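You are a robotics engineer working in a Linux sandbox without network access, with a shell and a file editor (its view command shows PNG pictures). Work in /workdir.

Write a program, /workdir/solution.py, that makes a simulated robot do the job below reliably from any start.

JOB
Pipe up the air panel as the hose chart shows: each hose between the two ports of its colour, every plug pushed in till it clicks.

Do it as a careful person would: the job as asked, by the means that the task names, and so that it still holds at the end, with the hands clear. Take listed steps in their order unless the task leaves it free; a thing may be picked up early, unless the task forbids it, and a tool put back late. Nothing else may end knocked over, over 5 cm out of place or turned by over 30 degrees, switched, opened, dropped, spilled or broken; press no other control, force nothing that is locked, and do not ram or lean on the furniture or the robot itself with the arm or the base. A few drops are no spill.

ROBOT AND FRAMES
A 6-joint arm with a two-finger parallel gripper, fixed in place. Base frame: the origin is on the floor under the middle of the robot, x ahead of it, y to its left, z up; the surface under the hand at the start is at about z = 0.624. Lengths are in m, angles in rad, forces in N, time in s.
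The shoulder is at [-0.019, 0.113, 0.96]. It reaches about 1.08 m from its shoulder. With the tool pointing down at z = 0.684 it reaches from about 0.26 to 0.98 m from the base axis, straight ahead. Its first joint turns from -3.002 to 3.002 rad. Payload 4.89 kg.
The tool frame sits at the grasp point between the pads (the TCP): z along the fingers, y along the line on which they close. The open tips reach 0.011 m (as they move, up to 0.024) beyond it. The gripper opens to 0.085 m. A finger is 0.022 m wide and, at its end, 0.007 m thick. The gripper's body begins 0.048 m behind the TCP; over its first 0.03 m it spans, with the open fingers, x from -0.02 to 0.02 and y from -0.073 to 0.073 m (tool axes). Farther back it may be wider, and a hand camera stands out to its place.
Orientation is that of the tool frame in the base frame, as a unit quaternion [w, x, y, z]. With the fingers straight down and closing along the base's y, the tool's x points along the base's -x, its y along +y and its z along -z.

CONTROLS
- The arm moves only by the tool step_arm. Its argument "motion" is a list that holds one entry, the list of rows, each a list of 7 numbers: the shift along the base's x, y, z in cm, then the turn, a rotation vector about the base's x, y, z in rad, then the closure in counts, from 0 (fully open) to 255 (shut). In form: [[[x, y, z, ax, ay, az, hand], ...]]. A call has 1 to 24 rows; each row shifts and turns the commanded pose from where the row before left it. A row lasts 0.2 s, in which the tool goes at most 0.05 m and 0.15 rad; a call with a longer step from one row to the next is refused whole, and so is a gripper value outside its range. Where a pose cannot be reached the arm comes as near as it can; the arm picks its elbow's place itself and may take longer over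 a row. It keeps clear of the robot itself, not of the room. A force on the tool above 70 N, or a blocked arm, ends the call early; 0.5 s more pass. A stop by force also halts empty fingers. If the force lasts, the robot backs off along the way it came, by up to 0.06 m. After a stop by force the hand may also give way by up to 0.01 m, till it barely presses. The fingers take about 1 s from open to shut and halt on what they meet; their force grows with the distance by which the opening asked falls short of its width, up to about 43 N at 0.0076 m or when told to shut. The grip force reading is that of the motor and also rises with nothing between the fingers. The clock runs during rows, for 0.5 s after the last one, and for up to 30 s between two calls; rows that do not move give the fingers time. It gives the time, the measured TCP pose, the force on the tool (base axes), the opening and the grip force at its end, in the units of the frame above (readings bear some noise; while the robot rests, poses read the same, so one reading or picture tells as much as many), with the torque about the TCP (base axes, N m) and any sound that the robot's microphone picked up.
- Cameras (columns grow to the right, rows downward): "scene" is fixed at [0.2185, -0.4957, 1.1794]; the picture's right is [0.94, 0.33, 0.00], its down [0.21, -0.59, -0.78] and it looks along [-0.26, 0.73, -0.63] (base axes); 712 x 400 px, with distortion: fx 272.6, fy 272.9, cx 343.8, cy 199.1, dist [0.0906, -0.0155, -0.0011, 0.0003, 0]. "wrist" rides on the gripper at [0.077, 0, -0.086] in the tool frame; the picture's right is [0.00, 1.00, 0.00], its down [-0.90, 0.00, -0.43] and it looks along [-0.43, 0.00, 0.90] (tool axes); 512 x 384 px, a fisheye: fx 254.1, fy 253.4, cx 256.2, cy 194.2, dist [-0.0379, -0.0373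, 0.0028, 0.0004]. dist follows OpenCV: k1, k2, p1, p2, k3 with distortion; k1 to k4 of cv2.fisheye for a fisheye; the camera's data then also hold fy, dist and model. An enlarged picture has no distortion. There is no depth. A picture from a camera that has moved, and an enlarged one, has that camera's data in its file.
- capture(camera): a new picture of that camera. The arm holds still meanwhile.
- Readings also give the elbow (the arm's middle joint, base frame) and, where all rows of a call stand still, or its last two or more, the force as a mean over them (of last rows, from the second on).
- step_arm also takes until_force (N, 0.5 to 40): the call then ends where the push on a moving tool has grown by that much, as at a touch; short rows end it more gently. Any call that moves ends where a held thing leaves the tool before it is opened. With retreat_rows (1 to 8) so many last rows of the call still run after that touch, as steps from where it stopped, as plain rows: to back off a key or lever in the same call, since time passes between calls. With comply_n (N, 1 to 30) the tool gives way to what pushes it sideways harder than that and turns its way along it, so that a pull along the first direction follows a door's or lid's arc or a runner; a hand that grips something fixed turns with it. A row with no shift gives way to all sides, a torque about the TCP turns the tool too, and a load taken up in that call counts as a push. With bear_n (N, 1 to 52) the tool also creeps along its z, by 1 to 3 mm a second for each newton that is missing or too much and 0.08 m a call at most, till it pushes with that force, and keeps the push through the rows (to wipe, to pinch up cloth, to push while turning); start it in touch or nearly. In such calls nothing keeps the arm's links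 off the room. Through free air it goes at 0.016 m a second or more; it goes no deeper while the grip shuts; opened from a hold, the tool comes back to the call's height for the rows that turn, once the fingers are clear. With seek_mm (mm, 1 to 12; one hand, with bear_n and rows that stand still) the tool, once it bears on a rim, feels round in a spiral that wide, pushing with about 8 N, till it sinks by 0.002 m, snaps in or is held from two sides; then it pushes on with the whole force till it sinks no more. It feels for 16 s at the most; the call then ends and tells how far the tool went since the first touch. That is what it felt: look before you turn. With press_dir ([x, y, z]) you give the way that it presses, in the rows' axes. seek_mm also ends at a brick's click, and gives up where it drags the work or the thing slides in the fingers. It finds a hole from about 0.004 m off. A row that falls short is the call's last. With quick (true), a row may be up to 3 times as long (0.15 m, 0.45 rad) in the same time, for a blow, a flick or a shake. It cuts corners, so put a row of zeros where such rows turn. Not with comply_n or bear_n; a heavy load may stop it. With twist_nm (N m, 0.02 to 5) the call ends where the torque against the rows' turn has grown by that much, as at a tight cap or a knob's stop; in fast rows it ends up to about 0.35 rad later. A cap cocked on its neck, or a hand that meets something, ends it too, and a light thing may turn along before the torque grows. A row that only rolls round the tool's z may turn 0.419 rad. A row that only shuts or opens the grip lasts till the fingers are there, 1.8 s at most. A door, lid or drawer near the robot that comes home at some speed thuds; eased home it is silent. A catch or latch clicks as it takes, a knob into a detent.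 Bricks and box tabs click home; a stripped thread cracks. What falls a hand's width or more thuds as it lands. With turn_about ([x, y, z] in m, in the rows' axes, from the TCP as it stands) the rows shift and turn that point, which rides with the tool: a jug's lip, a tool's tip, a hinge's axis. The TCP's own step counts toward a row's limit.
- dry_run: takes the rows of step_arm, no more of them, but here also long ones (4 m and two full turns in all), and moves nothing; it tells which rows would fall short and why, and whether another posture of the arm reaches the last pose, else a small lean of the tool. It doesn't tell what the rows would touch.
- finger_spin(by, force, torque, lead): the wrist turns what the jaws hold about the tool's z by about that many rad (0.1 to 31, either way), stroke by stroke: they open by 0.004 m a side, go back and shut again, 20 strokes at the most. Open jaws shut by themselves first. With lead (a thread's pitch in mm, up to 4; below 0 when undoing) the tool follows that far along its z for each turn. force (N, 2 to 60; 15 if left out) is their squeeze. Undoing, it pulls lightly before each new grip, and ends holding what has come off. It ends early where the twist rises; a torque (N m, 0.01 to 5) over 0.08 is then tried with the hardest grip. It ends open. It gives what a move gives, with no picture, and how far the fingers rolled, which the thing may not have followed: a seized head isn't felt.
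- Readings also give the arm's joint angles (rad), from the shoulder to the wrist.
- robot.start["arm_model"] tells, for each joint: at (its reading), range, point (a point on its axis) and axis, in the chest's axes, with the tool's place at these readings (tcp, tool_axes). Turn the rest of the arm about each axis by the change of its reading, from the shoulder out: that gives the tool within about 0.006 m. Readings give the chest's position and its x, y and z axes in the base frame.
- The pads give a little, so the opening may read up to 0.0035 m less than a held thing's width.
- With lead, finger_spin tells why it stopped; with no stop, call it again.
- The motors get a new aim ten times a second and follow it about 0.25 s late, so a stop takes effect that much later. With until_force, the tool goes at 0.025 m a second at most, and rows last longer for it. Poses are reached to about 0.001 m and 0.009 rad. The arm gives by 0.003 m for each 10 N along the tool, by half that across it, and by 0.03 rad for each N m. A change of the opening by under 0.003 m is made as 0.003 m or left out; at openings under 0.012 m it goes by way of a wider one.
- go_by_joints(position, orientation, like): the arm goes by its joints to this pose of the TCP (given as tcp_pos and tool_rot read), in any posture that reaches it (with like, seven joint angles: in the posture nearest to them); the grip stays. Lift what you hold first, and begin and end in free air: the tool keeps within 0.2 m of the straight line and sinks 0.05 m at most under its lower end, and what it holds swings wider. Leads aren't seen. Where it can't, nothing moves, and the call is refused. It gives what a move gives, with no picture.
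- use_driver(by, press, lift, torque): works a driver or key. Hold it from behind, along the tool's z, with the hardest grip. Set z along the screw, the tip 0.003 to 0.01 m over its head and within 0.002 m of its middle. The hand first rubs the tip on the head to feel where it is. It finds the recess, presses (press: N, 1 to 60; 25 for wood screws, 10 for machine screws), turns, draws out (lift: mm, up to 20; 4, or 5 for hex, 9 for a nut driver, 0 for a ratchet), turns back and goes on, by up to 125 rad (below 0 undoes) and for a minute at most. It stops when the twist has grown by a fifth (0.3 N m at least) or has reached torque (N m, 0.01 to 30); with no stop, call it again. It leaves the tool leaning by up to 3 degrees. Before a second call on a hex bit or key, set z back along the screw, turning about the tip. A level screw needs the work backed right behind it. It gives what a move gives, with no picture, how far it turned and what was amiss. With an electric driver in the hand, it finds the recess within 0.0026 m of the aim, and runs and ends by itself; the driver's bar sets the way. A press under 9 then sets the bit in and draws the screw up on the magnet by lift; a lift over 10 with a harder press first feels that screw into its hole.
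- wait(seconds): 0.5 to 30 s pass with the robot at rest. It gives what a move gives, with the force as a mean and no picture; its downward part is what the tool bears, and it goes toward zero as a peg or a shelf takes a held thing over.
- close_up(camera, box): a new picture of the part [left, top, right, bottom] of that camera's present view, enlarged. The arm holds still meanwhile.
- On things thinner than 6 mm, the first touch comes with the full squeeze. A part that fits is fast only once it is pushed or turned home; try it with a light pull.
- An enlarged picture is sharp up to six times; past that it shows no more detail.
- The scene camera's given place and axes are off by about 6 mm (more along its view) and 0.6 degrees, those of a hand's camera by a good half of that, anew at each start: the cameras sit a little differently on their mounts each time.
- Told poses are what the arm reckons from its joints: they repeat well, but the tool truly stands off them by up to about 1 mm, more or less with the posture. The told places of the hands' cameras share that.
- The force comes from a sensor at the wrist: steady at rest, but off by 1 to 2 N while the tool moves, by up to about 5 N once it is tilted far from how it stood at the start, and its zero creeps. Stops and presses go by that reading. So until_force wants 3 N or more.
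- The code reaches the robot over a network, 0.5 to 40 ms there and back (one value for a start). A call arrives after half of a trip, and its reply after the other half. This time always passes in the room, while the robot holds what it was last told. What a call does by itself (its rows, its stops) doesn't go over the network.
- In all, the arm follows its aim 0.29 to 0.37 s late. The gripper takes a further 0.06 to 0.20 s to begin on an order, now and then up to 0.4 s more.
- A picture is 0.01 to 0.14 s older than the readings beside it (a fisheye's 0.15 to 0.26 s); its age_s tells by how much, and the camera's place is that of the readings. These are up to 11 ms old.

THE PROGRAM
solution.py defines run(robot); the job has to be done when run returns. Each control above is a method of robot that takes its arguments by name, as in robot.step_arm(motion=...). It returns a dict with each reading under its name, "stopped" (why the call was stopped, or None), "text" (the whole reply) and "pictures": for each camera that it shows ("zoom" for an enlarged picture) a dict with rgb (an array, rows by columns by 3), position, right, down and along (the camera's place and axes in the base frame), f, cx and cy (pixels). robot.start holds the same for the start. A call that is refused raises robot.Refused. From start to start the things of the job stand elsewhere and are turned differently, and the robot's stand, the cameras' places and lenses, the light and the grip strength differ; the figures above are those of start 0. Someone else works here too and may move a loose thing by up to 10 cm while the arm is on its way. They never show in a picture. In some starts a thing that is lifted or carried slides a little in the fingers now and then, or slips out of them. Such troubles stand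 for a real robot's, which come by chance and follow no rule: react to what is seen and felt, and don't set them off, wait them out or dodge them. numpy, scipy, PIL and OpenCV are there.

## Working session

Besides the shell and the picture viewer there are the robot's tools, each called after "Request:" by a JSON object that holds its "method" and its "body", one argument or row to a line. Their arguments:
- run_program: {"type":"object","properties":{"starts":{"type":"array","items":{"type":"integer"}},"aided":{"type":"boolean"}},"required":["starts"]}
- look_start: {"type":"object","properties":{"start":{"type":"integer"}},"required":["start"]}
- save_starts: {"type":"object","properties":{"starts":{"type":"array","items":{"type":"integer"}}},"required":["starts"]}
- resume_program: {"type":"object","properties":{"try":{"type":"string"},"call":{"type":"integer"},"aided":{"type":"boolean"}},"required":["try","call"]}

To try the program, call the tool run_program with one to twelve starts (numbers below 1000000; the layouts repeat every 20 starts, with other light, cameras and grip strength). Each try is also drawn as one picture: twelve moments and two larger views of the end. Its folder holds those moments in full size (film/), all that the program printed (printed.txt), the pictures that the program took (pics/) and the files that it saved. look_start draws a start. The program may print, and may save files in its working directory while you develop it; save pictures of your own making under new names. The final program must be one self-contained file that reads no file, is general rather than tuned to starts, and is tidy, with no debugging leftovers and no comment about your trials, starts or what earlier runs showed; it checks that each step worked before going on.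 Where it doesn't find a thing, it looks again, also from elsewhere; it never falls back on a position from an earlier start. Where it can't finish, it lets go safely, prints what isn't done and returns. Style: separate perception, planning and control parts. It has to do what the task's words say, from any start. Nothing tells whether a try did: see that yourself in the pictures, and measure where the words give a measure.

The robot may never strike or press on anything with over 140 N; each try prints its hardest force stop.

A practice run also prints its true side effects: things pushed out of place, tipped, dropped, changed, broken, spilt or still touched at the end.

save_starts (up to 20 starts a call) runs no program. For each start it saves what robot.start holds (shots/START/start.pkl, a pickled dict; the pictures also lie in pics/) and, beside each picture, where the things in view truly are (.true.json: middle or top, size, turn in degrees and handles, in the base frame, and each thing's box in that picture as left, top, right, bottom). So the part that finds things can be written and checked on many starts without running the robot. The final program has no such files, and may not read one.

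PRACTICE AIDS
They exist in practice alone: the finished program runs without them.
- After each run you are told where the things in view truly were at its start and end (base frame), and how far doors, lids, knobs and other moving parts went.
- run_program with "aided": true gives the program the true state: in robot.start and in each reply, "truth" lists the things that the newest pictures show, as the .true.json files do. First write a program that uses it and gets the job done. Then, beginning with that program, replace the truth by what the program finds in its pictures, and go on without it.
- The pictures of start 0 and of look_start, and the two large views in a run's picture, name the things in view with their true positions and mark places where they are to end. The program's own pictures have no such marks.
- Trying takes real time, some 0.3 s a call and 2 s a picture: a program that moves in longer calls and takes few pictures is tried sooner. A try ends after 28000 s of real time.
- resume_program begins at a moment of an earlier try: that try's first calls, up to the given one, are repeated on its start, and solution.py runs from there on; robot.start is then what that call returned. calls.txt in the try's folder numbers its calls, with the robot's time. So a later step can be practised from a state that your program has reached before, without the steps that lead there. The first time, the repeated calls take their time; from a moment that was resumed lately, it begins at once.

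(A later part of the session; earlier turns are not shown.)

View /workdir/tmp/o.png

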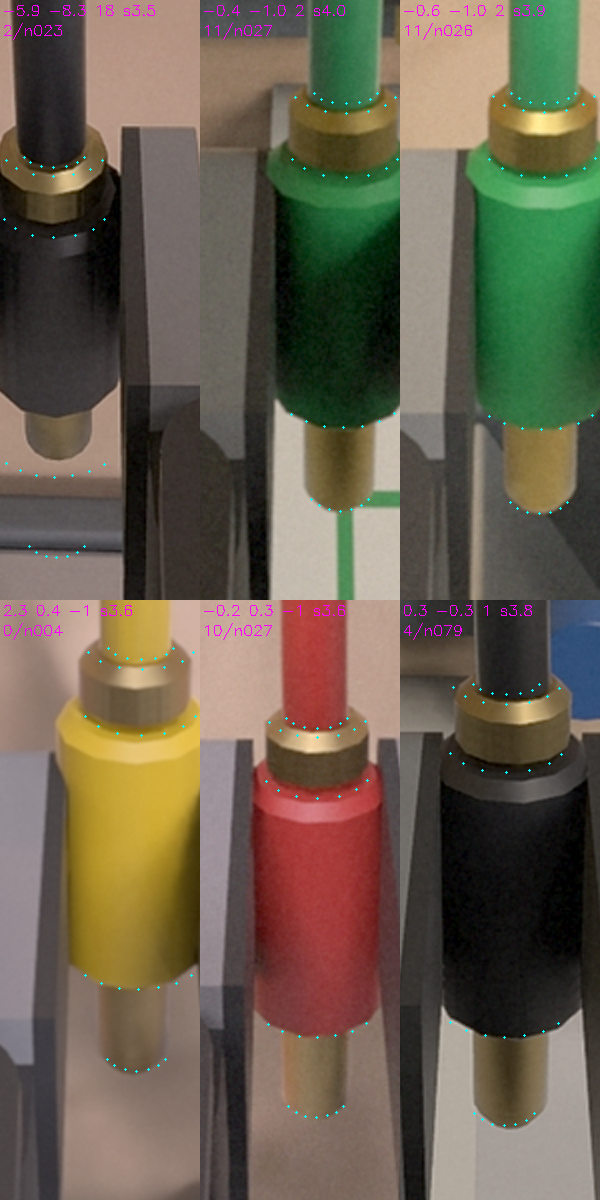

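Request:
{"method": "run_program", "body": {
  "starts": [0,1,2,4,5,7,10,11],
  "aided": true
}}

```text
start 0: the program ran to its end; ended at 1107 s after 661 calls; force stops 0; side effects: none; picture: runs/013_start0/film.png
truly, at the start (base frame, m): yellow hose middle [0.205, 0.537, 0.628]; yellow plug middle [0.31, 0.625, 0.631], turned -64.0 degrees; yellow plug middle [0.339, 0.567, 0.631], turned -64.0 degrees; blue hose middle [0.323, 0.455, 0.628]; blue plug middle [0.41, 0.561, 0.631], turned -53.0 degrees; blue plug middle [0.448, 0.51, 0.631], turned -53.0 degrees; green hose middle [0.396, 0.385, 0.628]; green plug middle [0.495, 0.48, 0.631], turned -59.0 degrees; green plug middle [0.528, 0.425, 0.631], turned -59.0 degrees; black hose middle [0.52, 0.284, 0.628]; black plug middle [0.592, 0.4, 0.631], turned -45.0 degrees; black plug middle [0.637, 0.355, 0.631], turned -45.0 degrees; red hose middle [0.617, 0.193, 0.63]; red plug middle [0.686, 0.308, 0.631], turned -44.0 degrees; red plug middle [0.719, 0.281, 0.631], turned -36.0 degrees; orange hose middle [0.602, 0.124, 0.629]
truly, at the end (base frame, m): yellow hose middle [0.508, 0.352, 0.648]; yellow plug middle [0.552, 0.488, 0.669], turned -40.0 degrees; yellow plug middle [0.635, 0.416, 0.669], turned -41.0 degrees; blue hose middle [0.434, 0.434, 0.649]; blue plug middle [0.415, 0.605, 0.669], turned -39.0 degrees; blue plug middle [0.604, 0.442, 0.669], turned -42.0 degrees; green hose middle [0.659, 0.223, 0.651]; green plug middle [0.696, 0.364, 0.669], turned -40.0 degrees; green plug middle [0.794, 0.279, 0.669], turned -42.0 degrees; black hose middle [0.325, 0.512, 0.649]; black plug middle [0.355, 0.657, 0.669], turned -40.0 degrees; black plug middle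 [0.468, 0.559, 0.669], turned -41.0 degrees; red hose middle [0.622, 0.255, 0.648]; red plug middle [0.665, 0.39, 0.669], turned -40.0 degrees; red plug middle [0.748, 0.318, 0.669], turned -41.0 degrees; orange hose middle [0.37, 0.476, 0.654]
seated 12 rounds 14

start 1: the program ran to its end; ended at 1131 s after 649 calls; force stops 0; side effects: none; picture: runs/013_start1/film.png
truly, at the start (base frame, m): yellow hose middle [0.141, 0.69, 0.617]; yellow plug middle [0.221, 0.802, 0.62], turned -49.0 degrees; yellow plug middle [0.263, 0.754, 0.62], turned -49.0 degrees; blue hose middle [0.273, 0.534, 0.617]; blue plug middle [0.281, 0.67, 0.62], turned -17.0 degrees; blue plug middle [0.342, 0.652, 0.62], turned -17.0 degrees; green hose middle [0.327, 0.534, 0.62]; green plug middle [0.393, 0.648, 0.622], turned 157.0 degrees; green plug middle [0.445, 0.581, 0.62], turned 105.0 degrees; black hose middle [0.445, 0.418, 0.617]; black plug middle [0.493, 0.538, 0.62], turned -39.0 degrees; black plug middle [0.535, 0.525, 0.62], turned -29.0 degrees; red hose middle [0.558, 0.371, 0.619]; red plug middle [0.575, 0.505, 0.62], turned -21.0 degrees; red plug middle [0.626, 0.49, 0.62], turned -17.0 degrees; orange hose middle [0.599, 0.33, 0.619]
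truly, at the end (base frame, m): yellow hose middle [0.437, 0.538, 0.637]; yellow plug middle [0.484, 0.672, 0.658], turned -42.0 degrees; yellow plug middle [0.565, 0.598, 0.658], turned -42.0 degrees; blue hose middle [0.364, 0.621, 0.638]; blue plug middle [0.35, 0.792, 0.658], turned -41.0 degrees; blue plug middle [0.535, 0.625, 0.658], turned -44.0 degrees; green hose middle [0.585, 0.405, 0.643]; green plug middle [0.721, 0.458, 0.658], turned 137.0 degrees; green plug middle [0.625, 0.545, 0.658], turned 138.0 degrees; black hose middle [0.261, 0.701, 0.638]; black plug middle [0.291, 0.846, 0.658], turned -42.0 degrees; black plug middle [0.402, 0.746, 0.658], turned -42.0 degrees; red hose middle [0.549, 0.438, 0.637]; red plug middle [0.595, 0.571, 0.658], turned -42.0 degrees; red plug middle [0.676, 0.498, 0.658], turned -42.0 degrees; orange hose middle [0.302, 0.665, 0.644]
seated 12 rounds 14

start 2: the program ran to its end; ended at 1280 s after 749 calls; force stops 0; side effects: none; picture: runs/013_start2/film.png
truly, at the start (base frame, m): yellow hose middle [0.278, 0.707, 0.619]; yellow plug middle [0.385, 0.793, 0.622], turned -65.0 degrees; yellow plug middle [0.412, 0.735, 0.622], turned -65.0 degrees; blue hose middle [0.421, 0.507, 0.621]; blue plug middle [0.418, 0.645, 0.622], turned -13.0 degrees; blue plug middle [0.477, 0.629, 0.622], turned -10.0 degrees; green hose middle [0.478, 0.452, 0.621]; green plug middle [0.516, 0.572, 0.623], turned -34.0 degrees; green plug middle [0.566, 0.566, 0.622], turned -28.0 degrees; black hose middle [0.559, 0.415, 0.619]; black plug middle [0.622, 0.537, 0.622], turned -41.0 degrees; black plug middle [0.67, 0.494, 0.622], turned -41.0 degrees; red hose middle [0.616, 0.328, 0.621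]; red plug middle [0.698, 0.433, 0.622], turned -48.0 degrees; red plug middle [0.709, 0.419, 0.622], turned -36.0 degrees; orange hose middle [0.693, 0.303, 0.621]
truly, at the end (base frame, m): yellow hose middle [0.611, 0.496, 0.661]; yellow plug middle [0.619, 0.632, 0.66], turned -42.0 degrees; yellow plug middle [0.697, 0.557, 0.66], turned -46.0 degrees; blue hose middle [0.518, 0.576, 0.637]; blue plug middle [0.489, 0.757, 0.66], turned -42.0 degrees; blue plug middle [0.669, 0.584, 0.66], turned -42.0 degrees; green hose middle [0.71, 0.401, 0.649]; green plug middle [0.849, 0.411, 0.66], turned -43.0 degrees; green plug middle [0.756, 0.501, 0.661], turned 136.0 degrees; black hose middle [0.397, 0.667, 0.64]; black plug middle [0.431, 0.812, 0.66], turned -43.0 degrees; black plug middle [0.539, 0.709, 0.66], turned -45.0 degrees; red hose middle [0.675, 0.398, 0.64]; red plug middle [0.806, 0.452, 0.66], turned 136.0 degrees; red plug middle [0.727, 0.529, 0.66], turned 137.0 degrees; orange hose middle [0.437, 0.631, 0.642]
seated 12 rounds 18

start 4: the program ran to its end; ended at 1282 s after 746 calls; force stops 0; side effects: none; picture: runs/013_start4/film.png
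truly, at the start (base frame, m): yellow hose middle [0.099, 0.594, 0.626]; yellow plug middle [0.207, 0.679, 0.629], turned -65.0 degrees; yellow plug middle [0.234, 0.621, 0.629], turned -65.0 degrees; blue hose middle [0.223, 0.449, 0.628]; blue plug middle [0.324, 0.547, 0.629], turned -61.0 degrees; blue plug middle [0.366, 0.455, 0.629], turned -74.0 degrees; green hose middle [0.317, 0.433, 0.626]; green plug middle [0.384, 0.554, 0.629], turned -43.0 degrees; green plug middle [0.437, 0.502, 0.629], turned -46.0 degrees; black hose middle [0.431, 0.319, 0.627]; black plug middle [0.447, 0.455, 0.629], turned -20.0 degrees; black plug middle [0.512, 0.432, 0.629], turned -23.0 degrees; red hose middle [0.409, 0.298, 0.63]; red plug middle [0.512, 0.375, 0.629], turned 131.0 degrees; red plug middle [0.54, 0.314, 0.629], turned 95.0 degrees; orange hose middle [0.567, 0.19, 0.626]
truly, at the end (base frame, m): yellow hose middle [0.437, 0.425, 0.646]; yellow plug middle [0.493, 0.555, 0.667], turned -46.0 degrees; yellow plug middle [0.568, 0.476, 0.667], turned -47.0 degrees; blue hose middle [0.37, 0.515, 0.648]; blue plug middle [0.541, 0.505, 0.667], turned 131.0 degrees; blue plug middle [0.37, 0.686, 0.667], turned 135.0 degrees; green hose middle [0.574, 0.28, 0.648]; green plug middle [0.624, 0.417, 0.667], turned -46.0 degrees; green plug middle [0.713, 0.323, 0.667], turned -47.0 degrees; black hose middle [0.287, 0.592, 0.647]; black plug middle [0.315, 0.744, 0.667], turned -46.0 degrees; black plug middle [0.417, 0.636, 0.667], turned -47.0 degrees; red hose middle [0.54, 0.316, 0.646]; red plug middle [0.596, 0.446, 0.667], turned -46.0 degrees; red plug middle [0.671, 0.367, 0.667], turned -47.0 degrees; orange hose middle [0.308, 0.567, 0.649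]
seated 12 rounds 17

start 5: the program ran to its end; ended at 1294 s after 746 calls; force stops 0; side effects: none; picture: runs/013_start5/film.png
truly, at the start (base frame, m): yellow hose middle [0.274, 0.516, 0.625]; yellow plug middle [0.283, 0.652, 0.628], turned -21.0 degrees; yellow plug middle [0.346, 0.635, 0.628], turned -17.0 degrees; blue hose middle [0.295, 0.41, 0.626]; blue plug middle [0.367, 0.521, 0.628], turned 153.0 degrees; blue plug middle [0.403, 0.475, 0.63], turned 113.0 degrees; green hose middle [0.406, 0.309, 0.628]; green plug middle [0.43, 0.438, 0.628], turned -22.0 degrees; green plug middle [0.445, 0.437, 0.628], turned -6.0 degrees; black hose middle [0.436, 0.259, 0.626]; black plug middle [0.523, 0.359, 0.628], turned 143.0 degrees; black plug middle [0.563, 0.279, 0.63], turned 92.0 degrees; red hose middle [0.505, 0.185, 0.625]; red plug middle [0.602, 0.282, 0.628], turned -59.0 degrees; red plug middle [0.636, 0.227, 0.628], turned -59.0 degrees; orange hose middle [0.522, 0.081, 0.625]
truly, at the end (base frame, m): yellow hose middle [0.476, 0.34, 0.645]; yellow plug middle [0.543, 0.466, 0.666], turned -51.0 degrees; yellow plug middle [0.611, 0.38, 0.666], turned -52.0 degrees; blue hose middle [0.416, 0.436, 0.648]; blue plug middle [0.586, 0.411, 0.666], turned 127.0 degrees; blue plug middle [0.431, 0.606, 0.666], turned 130.0 degrees; green hose middle [0.599, 0.186, 0.646]; green plug middle [0.661, 0.317, 0.666], turned -51.0 degrees; green plug middle [0.742, 0.216, 0.666], turned -52.0 degrees; black hose middle [0.327, 0.53, 0.649]; black plug middle [0.474, 0.552, 0.666], turned 128.0 degrees; black plug middle [0.381, 0.669, 0.666], turned 128.0 degrees; red hose middle [0.568, 0.225, 0.645];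 red plug middle [0.636, 0.348, 0.666], turned -51.0 degrees; red plug middle [0.704, 0.262, 0.666], turned -52.0 degrees; orange hose middle [0.363, 0.488, 0.646]
seated 12 rounds 18

start 7: the program ran to its end; ended at 1294 s after 749 calls; force stops 0; side effects: none; picture: runs/013_start7/film.png
truly, at the start (base frame, m): yellow hose middle [0.165, 0.563, 0.616]; yellow plug middle [0.169, 0.7, 0.619], turned -15.0 degrees; yellow plug middle [0.231, 0.684, 0.619], turned -15.0 degrees; blue hose middle [0.198, 0.486, 0.618]; blue plug middle [0.264, 0.592, 0.621], turned 157.0 degrees; blue plug middle [0.307, 0.562, 0.619], turned 119.0 degrees; green hose middle [0.297, 0.41, 0.616]; green plug middle [0.38, 0.517, 0.619], turned -50.0 degrees; green plug middle [0.416, 0.477, 0.619], turned -50.0 degrees; black hose middle [0.383, 0.379, 0.616]; black plug middle [0.477, 0.478, 0.619], turned -58.0 degrees; black plug middle [0.512, 0.424, 0.619], turned -57.0 degrees; red hose middle [0.504, 0.266, 0.618]; red plug middle [0.573, 0.388, 0.619], turned -41.0 degrees; red plug middle [0.612, 0.343, 0.619], turned -39.0 degrees; orange hose middle [0.501, 0.17, 0.618]
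truly, at the end (base frame, m): yellow hose middle [0.454, 0.401, 0.637]; yellow plug middle [0.494, 0.537, 0.657], turned -38.0 degrees; yellow plug middle [0.579, 0.469, 0.657], turned -39.0 degrees; blue hose middle [0.372, 0.485, 0.644]; blue plug middle [0.548, 0.494, 0.657], turned 141.0 degrees; blue plug middle [0.353, 0.649, 0.657], turned 143.0 degrees; green hose middle [0.606, 0.334, 0.655]; green plug middle [0.642, 0.419, 0.656], turned -37.0 degrees; green plug middle [0.744, 0.339, 0.657], turned -41.0 degrees; black hose middle [0.271, 0.55, 0.635]; black plug middle [0.29, 0.698, 0.657], turned -37.0 degrees; black plug middle [0.407, 0.606, 0.657], turned -39.0 degrees; red hose middle [0.558, 0.332, 0.641]; red plug middle [0.697, 0.376, 0.657], turned 141.0 degrees; red plug middle [0.611, 0.444, 0.657], turned 142.0 degrees; orange hose middle [0.312, 0.519, 0.637]
seated 12 rounds 17

start 10: the program ran to its end; ended at 1170 s after 690 calls; force stops 0; side effects: none; picture: runs/013_start10/film.png
truly, at the start (base frame, m): yellow hose middle [0.309, 0.563, 0.619]; yellow plug middle [0.333, 0.698, 0.62], turned -22.0 degrees; yellow plug middle [0.395, 0.672, 0.62], turned -27.0 degrees; blue hose middle [0.29, 0.536, 0.621]; blue plug middle [0.418, 0.573, 0.621], turned -86.0 degrees; blue plug middle [0.424, 0.539, 0.62], turned -76.0 degrees; green hose middle [0.396, 0.468, 0.617]; green plug middle [0.506, 0.549, 0.62], turned -67.0 degrees; green plug middle [0.531, 0.49, 0.62], turned -67.0 degrees; black hose middle [0.526, 0.361, 0.619]; black plug middle [0.594, 0.479, 0.62], turned -42.0 degrees; black plug middle [0.634, 0.442, 0.62], turned -42.0 degrees; red hose middle [0.543, 0.285, 0.618]; red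 plug middle [0.667, 0.337, 0.62], turned -80.0 degrees; red plug middle [0.679, 0.285, 0.62], turned -78.0 degrees; orange hose middle [0.715, 0.112, 0.617]
truly, at the end (base frame, m): yellow hose middle [0.547, 0.399, 0.638]; yellow plug middle [0.612, 0.525, 0.658], turned -50.0 degrees; yellow plug middle [0.682, 0.44, 0.658], turned -51.0 degrees; blue hose middle [0.486, 0.494, 0.64]; blue plug middle [0.656, 0.472, 0.658], turned 128.0 degrees; blue plug middle [0.498, 0.664, 0.658], turned 131.0 degrees; green hose middle [0.674, 0.245, 0.64]; green plug middle [0.733, 0.378, 0.658], turned -50.0 degrees; green plug middle [0.815, 0.278, 0.658], turned -51.0 degrees; black hose middle [0.396, 0.585, 0.639]; black plug middle [0.447, 0.726, 0.658], turned -50.0 degrees; black plug middle [0.542, 0.611, 0.658], turned -51.0 degrees; red hose middle [0.642, 0.283, 0.637]; red plug middle [0.707, 0.409, 0.658], turned -50.0 degrees; red plug middle [0.777, 0.324, 0.658], turned -51.0 degrees; orange hose middle [0.433, 0.545, 0.638]
seated 12 rounds 16

start 11: the program ran to its end; ended at 1381 s after 802 calls; force stops 0; side effects: none; picture: runs/013_start11/film.png
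truly, at the start (base frame, m): yellow hose middle [0.35, 0.469, 0.625]; yellow plug middle [0.319, 0.61, 0.625], turned 2.0 degrees; yellow plug middle [0.42, 0.591, 0.626], turned -18.0 degrees; blue hose middle [0.378, 0.382, 0.624]; blue plug middle [0.47, 0.481, 0.628], turned -53.0 degrees; blue plug middle [0.5, 0.438, 0.625], turned -52.0 degrees; green hose middle [0.404, 0.48, 0.627]; green plug middle [0.527, 0.543, 0.625], turned -74.0 degrees; green plug middle [0.538, 0.486, 0.625], turned -76.0 degrees; black hose middle [0.52, 0.323, 0.622]; black plug middle [0.584, 0.444, 0.625], turned -41.0 degrees; black plug middle [0.633, 0.402, 0.625], turned -41.0 degrees; red hose middle [0.588, 0.187, 0.622]; red plug middle [0.635, 0.318, 0.625], turned -29.0 degrees; red plug middle [0.669, 0.289, 0.625], turned -24.0 degrees; orange hose middle [0.658, 0.075, 0.624]
truly, at the end (base frame, m): yellow hose middle [0.582, 0.366, 0.645]; yellow plug middle [0.713, 0.42, 0.664], turned 134.0 degrees; yellow plug middle [0.635, 0.498, 0.663], turned 135.0 degrees; blue hose middle [0.513, 0.454, 0.647]; blue plug middle [0.684, 0.448, 0.664], turned 133.0 degrees; blue plug middle [0.509, 0.625, 0.664], turned 136.0 degrees; green hose middle [0.717, 0.231, 0.645]; green plug middle [0.769, 0.363, 0.664], turned -46.0 degrees; green plug middle [0.86, 0.27, 0.664], turned -46.0 degrees; black hose middle [0.414, 0.538, 0.643]; black plug middle [0.453, 0.682, 0.663], turned -44.0 degrees; black plug middle [0.558, 0.576, 0.663], turned -46.0 degrees; red hose middle [0.7, 0.25, 0.643]; red plug middle [0.741, 0.391, 0.663], turned -43.0 degrees; red plug middle [0.818, 0.313, 0.663], turned -45.0 degrees; orange hose middle [0.454, 0.501, 0.646]
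seated 12 rounds 20
```

```bash
cd /workdir; ls; ls runs | tail -20; wc -l src/*.py; for d in runs/013_start*; do echo == $d; grep -E "PUT OFF|CLEARING|FAILED|MISSED|REGRIP" $d/log.txt; done
```

```text
__pycache__
build.sh
pics
runs
shots
solution.py
src
start0
tmp
011_start0
011_start1
011_start11
011_start4
011_start5
011_start6
012_start0
012_start1
012_start10
012_start2
012_start7
012_start8
013_start0
013_start1
013_start10
013_start11
013_start2
013_start4
013_start5
013_start7
   82 src/00_head.py
  112 src/10_panel.py
   47 src/15_chart.py
  202 src/20_plugs.py
   49 src/25_held.py
  264 src/40_plan.py
   88 src/50_arm.py
  279 src/60_job.py
 1123 total
== runs/013_start0
   MISSED BORE 0
   PLUG FAILED
== runs/013_start1
   PLUG FAILED
== runs/013_start10
   PUT OFF
   PUT OFF
   CLEARING -0.3199999999999999 -0.4299999999999999
== runs/013_start11
   CARRY FAILED 0.0133
   PUT OFF
   PUT OFF
   PUT OFF
   CLEARING 0.03500000000000042 -0.07499999999999958
   CARRY FAILED 0.0136
== runs/013_start2
   PUT OFF
   PICK FAILED
   CLEARING -0.22999999999999982 None
   CLEARING 0.30000000000000066 None
   PICK FAILED
   CARRY FAILED 0.0133
== runs/013_start4
   PLUG FAILED
   CLEARING -0.0999999999999997 None
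   CARRY FAILED 0.0048
   CLEARING -0.0999999999999997 None
   CLEARING -0.2249999999999998 None
== runs/013_start5
   PUT OFF
   PUT OFF
   CLEARING -0.26499999999999985 -0.37499999999999983
   PUT OFF
== runs/013_start7
   PLUG FAILED
   PLUG FAILED
   PLUG FAILED
   PUT OFF
```

```bash
cd /workdir; cat src/50_arm.py src/60_job.py
```

```text
class Arm:
    """Moves the tool along straight lines and takes pictures with the hand's camera."""

    def __init__(self, robot):
        self.robot = robot
        self.reading = robot.start
        self.closure = 0.0
        self.mount = np.zeros(6)
        self.clicked = False

    @property
    def position(self):
        return np.array(self.reading["tcp_pos"], float)

    @property
    def axes(self):
        return Rotation.from_quat(np.roll(self.reading["tool_rot"], -1)).as_matrix()

    @property
    def force(self):
        return np.array(self.reading.get("mean force", self.reading["ft_force"]), float)

    @property
    def width(self):
        return self.reading["width"]

    def _rows(self, shift, turn, pace):
        count = int(np.ceil(max(np.linalg.norm(shift) / pace, np.linalg.norm(turn) / 0.13, 1)))
        return [[*map(float, shift * 100 / count), *map(float, turn / count), self.closure]] * count

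    def _run(self, rows, **options):
        for first in range(0, len(rows), 24):
            self.reading = self.robot.step_arm(motion=[rows[first:first + 24]], **options)
            if self.reading.get("heard"):
                self.clicked |= any(word in str(self.reading["heard"]) for word in ("snap", "click"))
                log('      heard', self.reading['heard'], self.reading['clock'])  #DBG
            if self.reading["stopped"]:
                log('      stop', self.reading['stopped'][:90], self.reading['clock'], self.force)  #DBG
                return False
        return True

    def _still(self, count):
        return [[0.0] * 6 + [self.closure]] * count

    def shift(self, shift, turn=np.zeros(3), pace=0.04, settle=2, **options):
        """Moves the aim by so much; tells whether the move ran to its end."""
        return self._run(self._rows(shift, turn, pace) + self._still(settle), **options)

    def move(self, position, axes=None, **options):
        turn = np.zeros(3) if axes is None else Rotation.from_matrix(axes @ self.axes.T).as_rotvec()
        return self.shift(position - self.position, turn, **options)

    def move_upright(self, position, yaw, **options):
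        """Moves with the fingers down, turning the way round that keeps the wrist within its range."""
        roll = self.reading["joint angles"][-1]
        turn = roll - wrap(roll - yaw + yaw_of(-self.axes[:, 0]))
        if abs(turn) > 2 and not self.shift((position - self.position) / 2, turn / 2 * UP, **options):
            return False
        return self.move(position, facing(yaw), **options)

    def rest(self):
        self._run(self._still(3))

    def set_opening(self, width):
        self.closure = float(np.clip(255 * (1 - width / FULL_OPENING), 0, 255))
        self._run(self._still(1))

    def place_camera(self, position, axes):
        return self.move(position - axes @ CAMERA_IN_TOOL, axes)

    def wide_view(self):
        return View(self.robot.capture(camera="wrist")["pictures"]["wrist"], self.mount)

    def close_view(self, box):
        return View(self.robot.close_up(camera="wrist", box=[int(v) for v in box])["pictures"]["zoom"], self.mount)

    def aimed_view(self, point, size):
        """A close view of so many pixels round a point."""
        home = Arm(self.robot)
        lens = View(self.robot.start["pictures"]["wrist"], self.mount)
        pixel = lens.project(home.position + home.axes @ self.axes.T @ (point - self.position))
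        corner = np.clip(pixel - size / 2, 0, np.array(lens.rgb.shape[1::-1]) - size)
        return self.close_view([*corner, *(corner + size)])

CAMERA_IN_TOOL = np.array([0.077, 0.0, -0.086])
FULL_OPENING = 0.0855
GIVE = 0.0003

TRAVEL_HEIGHT = 0.11
HANG_HEIGHT = 0.50
BORE_VIEWS = [(0, 0.22, 0.17, 0, 0.85), (-0.2, 0.2, 0.17, 0, 0.8), (-0.3, 0.10, 0.22, -0.7, 0.3), (-0.19, 0.11, 0.20, 0, 0.15), (-0.06, 0.10, 0.22, 0.7, 0.3), (0, 0.11, 0.20, 0, 0.15), (0.06, 0.10, 0.22, -0.7, 0.3), (0.19, 0.11, 0.20, 0, 0.15), (0.3, 0.10, 0.22, 0.7, 0.3), (0.2, 0.2, 0.17, 0, 0.8)]
GRIP_BOX = (186, 180, 326, 335)
BORE_SEARCH = 0.0022 * np.array([(0, 0), (0, 1), (0, -1), (0, 2), (1, 0.5), (-1, 0.5), (0, -2), (1, -0.5), (-1, -0.5), (0, 3)])
MAX_ROUNDS = 45
LOG = []  #DBG
def note(kind, **data):  #DBG
    LOG.append(kind)  #DBG
    flat = {k: ([x.picture for x in v] if k == 'views' else vars(v) if hasattr(v, '__dataclass_fields__') else v) for k, v in data.items()}  #DBG
    pickle.dump(flat, open('n%03d_%s.pkl' % (len(LOG), kind), 'wb'))  #DBG
    return len(LOG)  #DBG


class Job:
    def __init__(self, robot):
        self.arm = Arm(robot)
        self.panel = None
        self.chart = None
        self.seated = {}
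        self.parked = set()
        self.put_off = []
        self.misses = []

    def find_panel(self):
        arm = self.arm
        home = arm.position
        view = View(arm.robot.start["pictures"]["wrist"])
        for turn in (0, 0.3, -0.3, 0.6, -0.6):
            if turn:
                arm.move(np.array([*arm.position[:2], home[2]]))
                arm.move(Rotation.from_rotvec(turn * UP).apply(home), facing(yaw_of(home) + turn, 0.4))
                view = arm.wide_view()
            spots = hose_spots(view)
            if len(spots) < 100:
                continue
            middle = np.median(spots, axis=0)
            yaw = yaw_of(middle)
            arm.move(middle - 0.10 * heading(yaw + turn) + 0.22 * UP, facing(yaw + turn / 2, 0.7))
            rough = find_port_row(arm.wide_view())
            if rough is None:
                continue
            views = []
            for side, front, height, swing, lean in BORE_VIEWS:
                arm.place_camera(rough.at(side, front, height), facing(rough.yaw + swing, lean))
                views.append(arm.close_view((116, 80, 396, 235)))
            fit = fit_panel(views, rough)
            if fit:
                self.panel, arm.mount = fit
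                note('cal', ports=self.panel.ports, mount=arm.mount)  #DBG
                return True
        return False

    def read_chart(self):
        for side, half_width in ((0, 125), (-0.1, 115), (0.1, 115), (-0.05, 100), (0.05, 100), (0, 145)):
            self.arm.place_camera(self.panel.at(side, 0.19, 0.30), facing(self.panel.yaw, 1.25))
            self.chart = read_chart(self.arm.close_view((256 - half_width, 10, 256 + half_width, 230)))
            if self.chart:
                return True
        return False

    def survey(self, offset):
        """Looks over the bench: forgets plugs that have left their ports and gives the hoses as they lie."""
        arm, panel = self.arm, self.panel
        views = []
        stations = np.linspace(-0.4, 0.4, 6) + offset
        for side in stations if panel.place_of(arm.position)[0] < 0 else stations[::-1]:
            arm.place_camera(panel.at(side, 0.22, 0.42), facing(panel.yaw))
            views.append(arm.aimed_view(panel.at(side, 0.165, 0), 200))
        maps = [colour_maps(view, panel) for view in views]
        SITS.clear()  #DBG
        self.seated = {port: colour for port, colour in self.seated.items() if sits_in(port, colour, views, maps, panel)}
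        hoses = find_hoses(*bench_map(views, maps, panel), panel, self.seated)
        log('survey', note('survey', views=views, seated=self.seated), ' '.join('%s(%.3f %.3f %d %.2f)' % (COLOURS[p.colour][:3], *self.panel.place_of(p.centre)[:2], np.degrees(wrap(yaw_of(p.axis) - self.panel.yaw)), p.score) for h in hoses for p in h.plugs), 'sits', *SITS)  #DBG
        return hoses

    def close_look(self, expected):
        """The plug and what lies round it, as seen from three sides."""
        arm, panel = self.arm, self.panel
        middle = expected.centre - 0.02 * expected.axis
        side, front, _ = panel.place_of(middle)
        views = []
        for aside, back in ((0, 0.10), (-0.07, 0), (0.07, 0)):
            arm.place_camera(panel.at(side + aside, max(front, 0.06) + back, 0.25), facing(panel.yaw))
            views.append(arm.aimed_view(middle, 160))
        maps = [colour_maps(view, panel) for view in views]
        plug = locate_plug(expected, views, maps, panel) or replace(expected, score=0.0)
        log('   look', note('look', views=views, expected=expected, plug=plug, seated=self.seated))  #DBG
        return plug, *solid_points(middle, views, maps, panel)

    def truth(self, colour, near):  #DBG
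        if not self.arm.robot.start.get('truth'): return None  #DBG
        T = self.arm.robot.capture(camera='wrist')['truth']  #DBG
        T = [t for t in (T['things'] if isinstance(T, dict) else T) if t['name'] == COLOURS[colour] + ' plug']  #DBG
        return min(T, key=lambda t: np.linalg.norm(t['centre'] - near), default=None)  #DBG

    def look_at_hold(self, depth):
        arm = self.arm
        view = arm.close_view(GRIP_BOX)
        hold = find_hold(view, arm.position, arm.axes, depth)
        t = self.truth(self.colour, arm.position)  #DBG
        n = note('held', views=[view], position=arm.position, axes=arm.axes, depth=depth, colour=self.colour, truth=t, width=arm.width)  #DBG
        log('   held', n, arm.width, np.round((hold.tip - PLUG_TIP * hold.axis) * 1000, 1), 'pitch %.0f score %.1f' % (np.degrees(hold.pitch), hold.score), t and (np.round(((t['centre'] - arm.position) @ arm.axes + [0.0065, 0, 0]) * 1000, 1).tolist(), t['tilt'] - 90))  #DBG
        return hold

    def setbacks(self, plug):
        return 4 * count_near(plug.centre, self.put_off) + 6 * ramp(plug.score, 0.6, 0.3)

    def holds(self, grasp):
        return abs(self.arm.width - 2 * grasp.radius + 0.001) < 0.003

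    def go(self, side, front, height, **options):
        return self.arm.move_upright(self.panel.at(side, front, height), self.panel.yaw, **options)

    def go_to_height(self, height, **options):
        return self.arm.move(np.array([*self.arm.position[:2], self.panel.bench_z + height]), **options)

    def pick(self, grasp):
        """Closes the fingers on a sleeve or a hose; tells whether they hold something of its width."""
        arm, panel = self.arm, self.panel
        yaw = yaw_of(grasp.axis)
        across = heading(yaw + np.pi / 2)
        on_bench = panel.bench_z + FINGER_REACH + TIP_CLEARANCE
        target = np.array([*grasp.point[:2], max(grasp.point[2] + GRIP_DEPTH, on_bench)])
        beside = target + grasp.sideways * across
        entry = beside + grasp.swerve * across
        skim = (2 * grasp.radius + 0.0015) * UP
        arm.set_opening(grasp.opening)
        arm.move_upright(np.array([*entry[:2], panel.bench_z + TRAVEL_HEIGHT]), yaw)
        if not (arm.move(entry + skim, facing(yaw), pace=0.005, until_force=8)
                and arm.move(beside + skim, pace=0.004, until_force=8)):
            return False
        arm.move(beside - 0.003 * UP, pace=0.003, until_force=10, settle=1)
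        log('   touch at', np.round((arm.position - beside) * 1000, 1), 'height %.1f' % (1000 * (arm.position[2] - panel.bench_z)), 'w', arm.width, arm.force)  #DBG
        if arm.position[2] > target[2] + 0.003:
            return False
        arm.move(np.array([*target[:2], arm.position[2] + TIP_CLEARANCE]), pace=0.003)
        arm.set_opening(0)
        log('   shut', arm.width, 'height %.1f' % (1000 * (arm.position[2] - panel.bench_z)), arm.force)  #DBG
        return self.holds(grasp)

    def carry(self, move, grasp, front):
        """Takes the held end to its lane; a loose hose goes hanging free, so that it lands on top of all others."""
        side = self.panel.place_of(self.arm.position)[0]
        if not self.go_to_height(TRAVEL_HEIGHT, until_force=10):
            return False
        if move.landing is not None:
            lead = PARKED_SPREAD if grasp.radius == SLEEVE_RADIUS else 0.03
            over = move.landing - np.copysign(lead, move.landing - move.side)
            if not (self.go(side, front - 0.02, HANG_HEIGHT, until_force=10)
                    and self.go(over, front - 0.02, HANG_HEIGHT, pace=0.02, settle=8)
                    and self.go(over, front - 0.02, 0.38, pace=0.02, settle=0)
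                    and self.go((over + move.side) / 2, front - 0.01, 0.20, pace=0.02)):
                return False
        return self.go(move.side, front, TRAVEL_HEIGHT, until_force=10) and self.holds(grasp)

    def lay_down(self):
        self.go_to_height(FINGER_REACH + 0.003, until_force=4)

    def let_go(self):
        arm = self.arm
        if arm.closure == 255:
            arm.set_opening(0.023)
        if self.panel.place_of(arm.position)[2] < TRAVEL_HEIGHT:
            self.go_to_height(TRAVEL_HEIGHT, pace=0.015, settle=0)
        side, front, height = self.panel.place_of(arm.position)
        self.go(side, max(front, LAY_FRONT), max(height, 0.17), settle=0)
        arm.closure = 0.0

    def push(self, at_face, rest_force):
        """Pushes the plug on till it clicks or resists, more firmly once it is in the bore; gives how far it went in."""
        arm, inward = self.arm, self.panel.inward
        for _ in range(14):
            force = arm.force - rest_force
            resistance, depth = -force @ inward, (arm.position - at_face) @ inward
            log('      push', np.round(np.array([self.panel.right, inward, UP]) @ (arm.position - at_face) * 1000, 1), np.round(np.array([self.panel.right, inward, UP]) @ force, 1))  #DBG
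            limit = 20 if arm.clicked else np.interp(depth, (0.0025, 0.005, 0.008), (13, 22, 34))
            if resistance > limit - 3 or depth > 0.02:
                break
            relief = 0.4 * GIVE * (force + resistance * inward) * (depth > 0.003)
            step = min((limit - resistance) * GIVE, 0.005) + max(-depth - 0.001, 0)
            arm.shift(step * inward + relief, pace=0.002)
        arm.shift(-GIVE * resistance * inward)
        return depth

    def plug_in(self, port, depth):
        """Puts the held plug into a port; depth is how far beyond the TCP its sleeve lies. Tells whether it clicked."""
        arm, panel = self.arm, self.panel
        hold = self.look_at_hold(depth)
        for attempt, (aside, rise) in enumerate(BORE_SEARCH):
            for stand_off in ((0.015, 0.02), (0.015, 0)) if attempt == 0 else ():
                if not hold.usable:
                    return False
                axes = facing(panel.yaw, -hold.pitch)
                if not arm.move(panel.ports[port] - axes @ hold.tip - stand_off[0] * panel.inward + stand_off[1] * UP, axes, until_force=10):
                    return False
            hold = self.look_at_hold(depth)
            if not hold.usable or arm.width < SLEEVE_RADIUS:
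                return False
            axes = facing(panel.yaw, -hold.pitch)
            at_face = panel.ports[port] - axes @ hold.tip + aside * panel.right + rise * UP
            arm.move(at_face - 0.006 * panel.inward, axes, pace=0.005, settle=3)
            rest_force, arm.clicked = arm.force, False
            entered = self.push(at_face, rest_force)
            if entered > 0.006 and not arm.clicked:
                log('   REGRIP')  #DBG
                arm.set_opening(0.019)
                arm.shift(-0.005 * panel.inward, pace=0.003)
                arm.set_opening(0)
                self.push(at_face - 0.005 * panel.inward, rest_force)
            if arm.clicked:
                return True
            log('   MISSED BORE', attempt)  #DBG
            arm.move(at_face - 0.012 * panel.inward, pace=0.004)
        return False

    def make(self, move, hoses):
        """Makes a move, or a clearing move in its stead if the fingers cannot get at the sleeve."""
        arm, panel = self.arm, self.panel
        colour = move.plug.colour
        self.colour = colour  #DBG
        log('STEP', COLOURS[colour], 'to', move.port, move.landing and round(move.landing, 3), 'from', np.round(panel.place_of(move.plug.centre), 3), arm.reading['clock'])  #DBG
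        plug, points, colours = self.close_look(move.plug)
        grasp = choose_grasp(plug, points, colours, fixed_points(panel, self.seated), self.misses)
        log('   plug h %.1f pitch %.1f score %.2f' % (1000 * (plug.centre[2] - panel.bench_z), np.degrees(np.arcsin(plug.axis[2])), plug.score), grasp and 'r %.0f open %.1f side %.1f swerve %.0f cost %.1f' % (grasp.radius * 1000, grasp.opening * 1000, grasp.sideways * 1000, grasp.swerve * 1000, grasp.cost))  #DBG
        anchor = next((port for port in self.chart[colour] if port in self.seated), None)
        first_go = anchor is None and not count_near(move.plug.centre, self.put_off)
        if grasp is None or (first_go and grasp.cost > FAIR_COST):
            log('   PUT OFF')  #DBG
            return False
        if grasp.radius < SLEEVE_RADIUS or move.plug.score == 0:
            move = clearing_move(move.plug, hoses, panel, anchor)
            log('   CLEARING', move.side, move.landing)  #DBG
        if not self.pick(grasp):
            log('   PICK FAILED')  #DBG
            self.misses.append(grasp.point)
            return False
        depth = arm.position[2] - plug.centre[2]
        log('   expect', np.round((plug.centre - arm.position) @ arm.axes * 1000, 1))  #DBG
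        if not self.carry(move, grasp, LAY_FRONT + min(np.linalg.norm(plug.centre - grasp.point), 0.05)):
            log('   CARRY FAILED', arm.width)  #DBG
            self.misses.append(grasp.point)
            if arm.width > 0.002:
                self.lay_down()
            return False
        if move.port is None:
            self.parked.add(colour)
            self.lay_down()
            return True
        if self.plug_in(move.port, depth):
            self.seated[move.port] = colour
            return True
        log('   PLUG FAILED')  #DBG
        arm.shift(0.02 * (UP - panel.inward), until_force=10)
        self.go(move.side, LAY_FRONT, TRAVEL_HEIGHT, until_force=10)
        if anchor is not None:
            self.go(clearing_move(move.plug, hoses, panel, anchor).side, LAY_FRONT, TRAVEL_HEIGHT, until_force=10)
        self.lay_down()
        return False

    def pipe_up(self):
        for attempt in range(MAX_ROUNDS):
            hoses = self.survey(offset=0.02 * (attempt % 3 - 1))
            if len(self.seated) == len(PORT_OFFSETS):
                return
            move = choose_move(hoses, self.chart, self.seated, self.panel, self.setbacks, self.parked)
            if move is None:
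                continue
            if not self.make(move, hoses):
                self.put_off.append(move.plug.centre)
            self.let_go()


def run(robot):
    job = Job(robot)
    if job.find_panel() and job.read_chart():
        job.pipe_up()
    print('seated', len(job.seated), 'rounds', LOG.count('survey') - 1)
```

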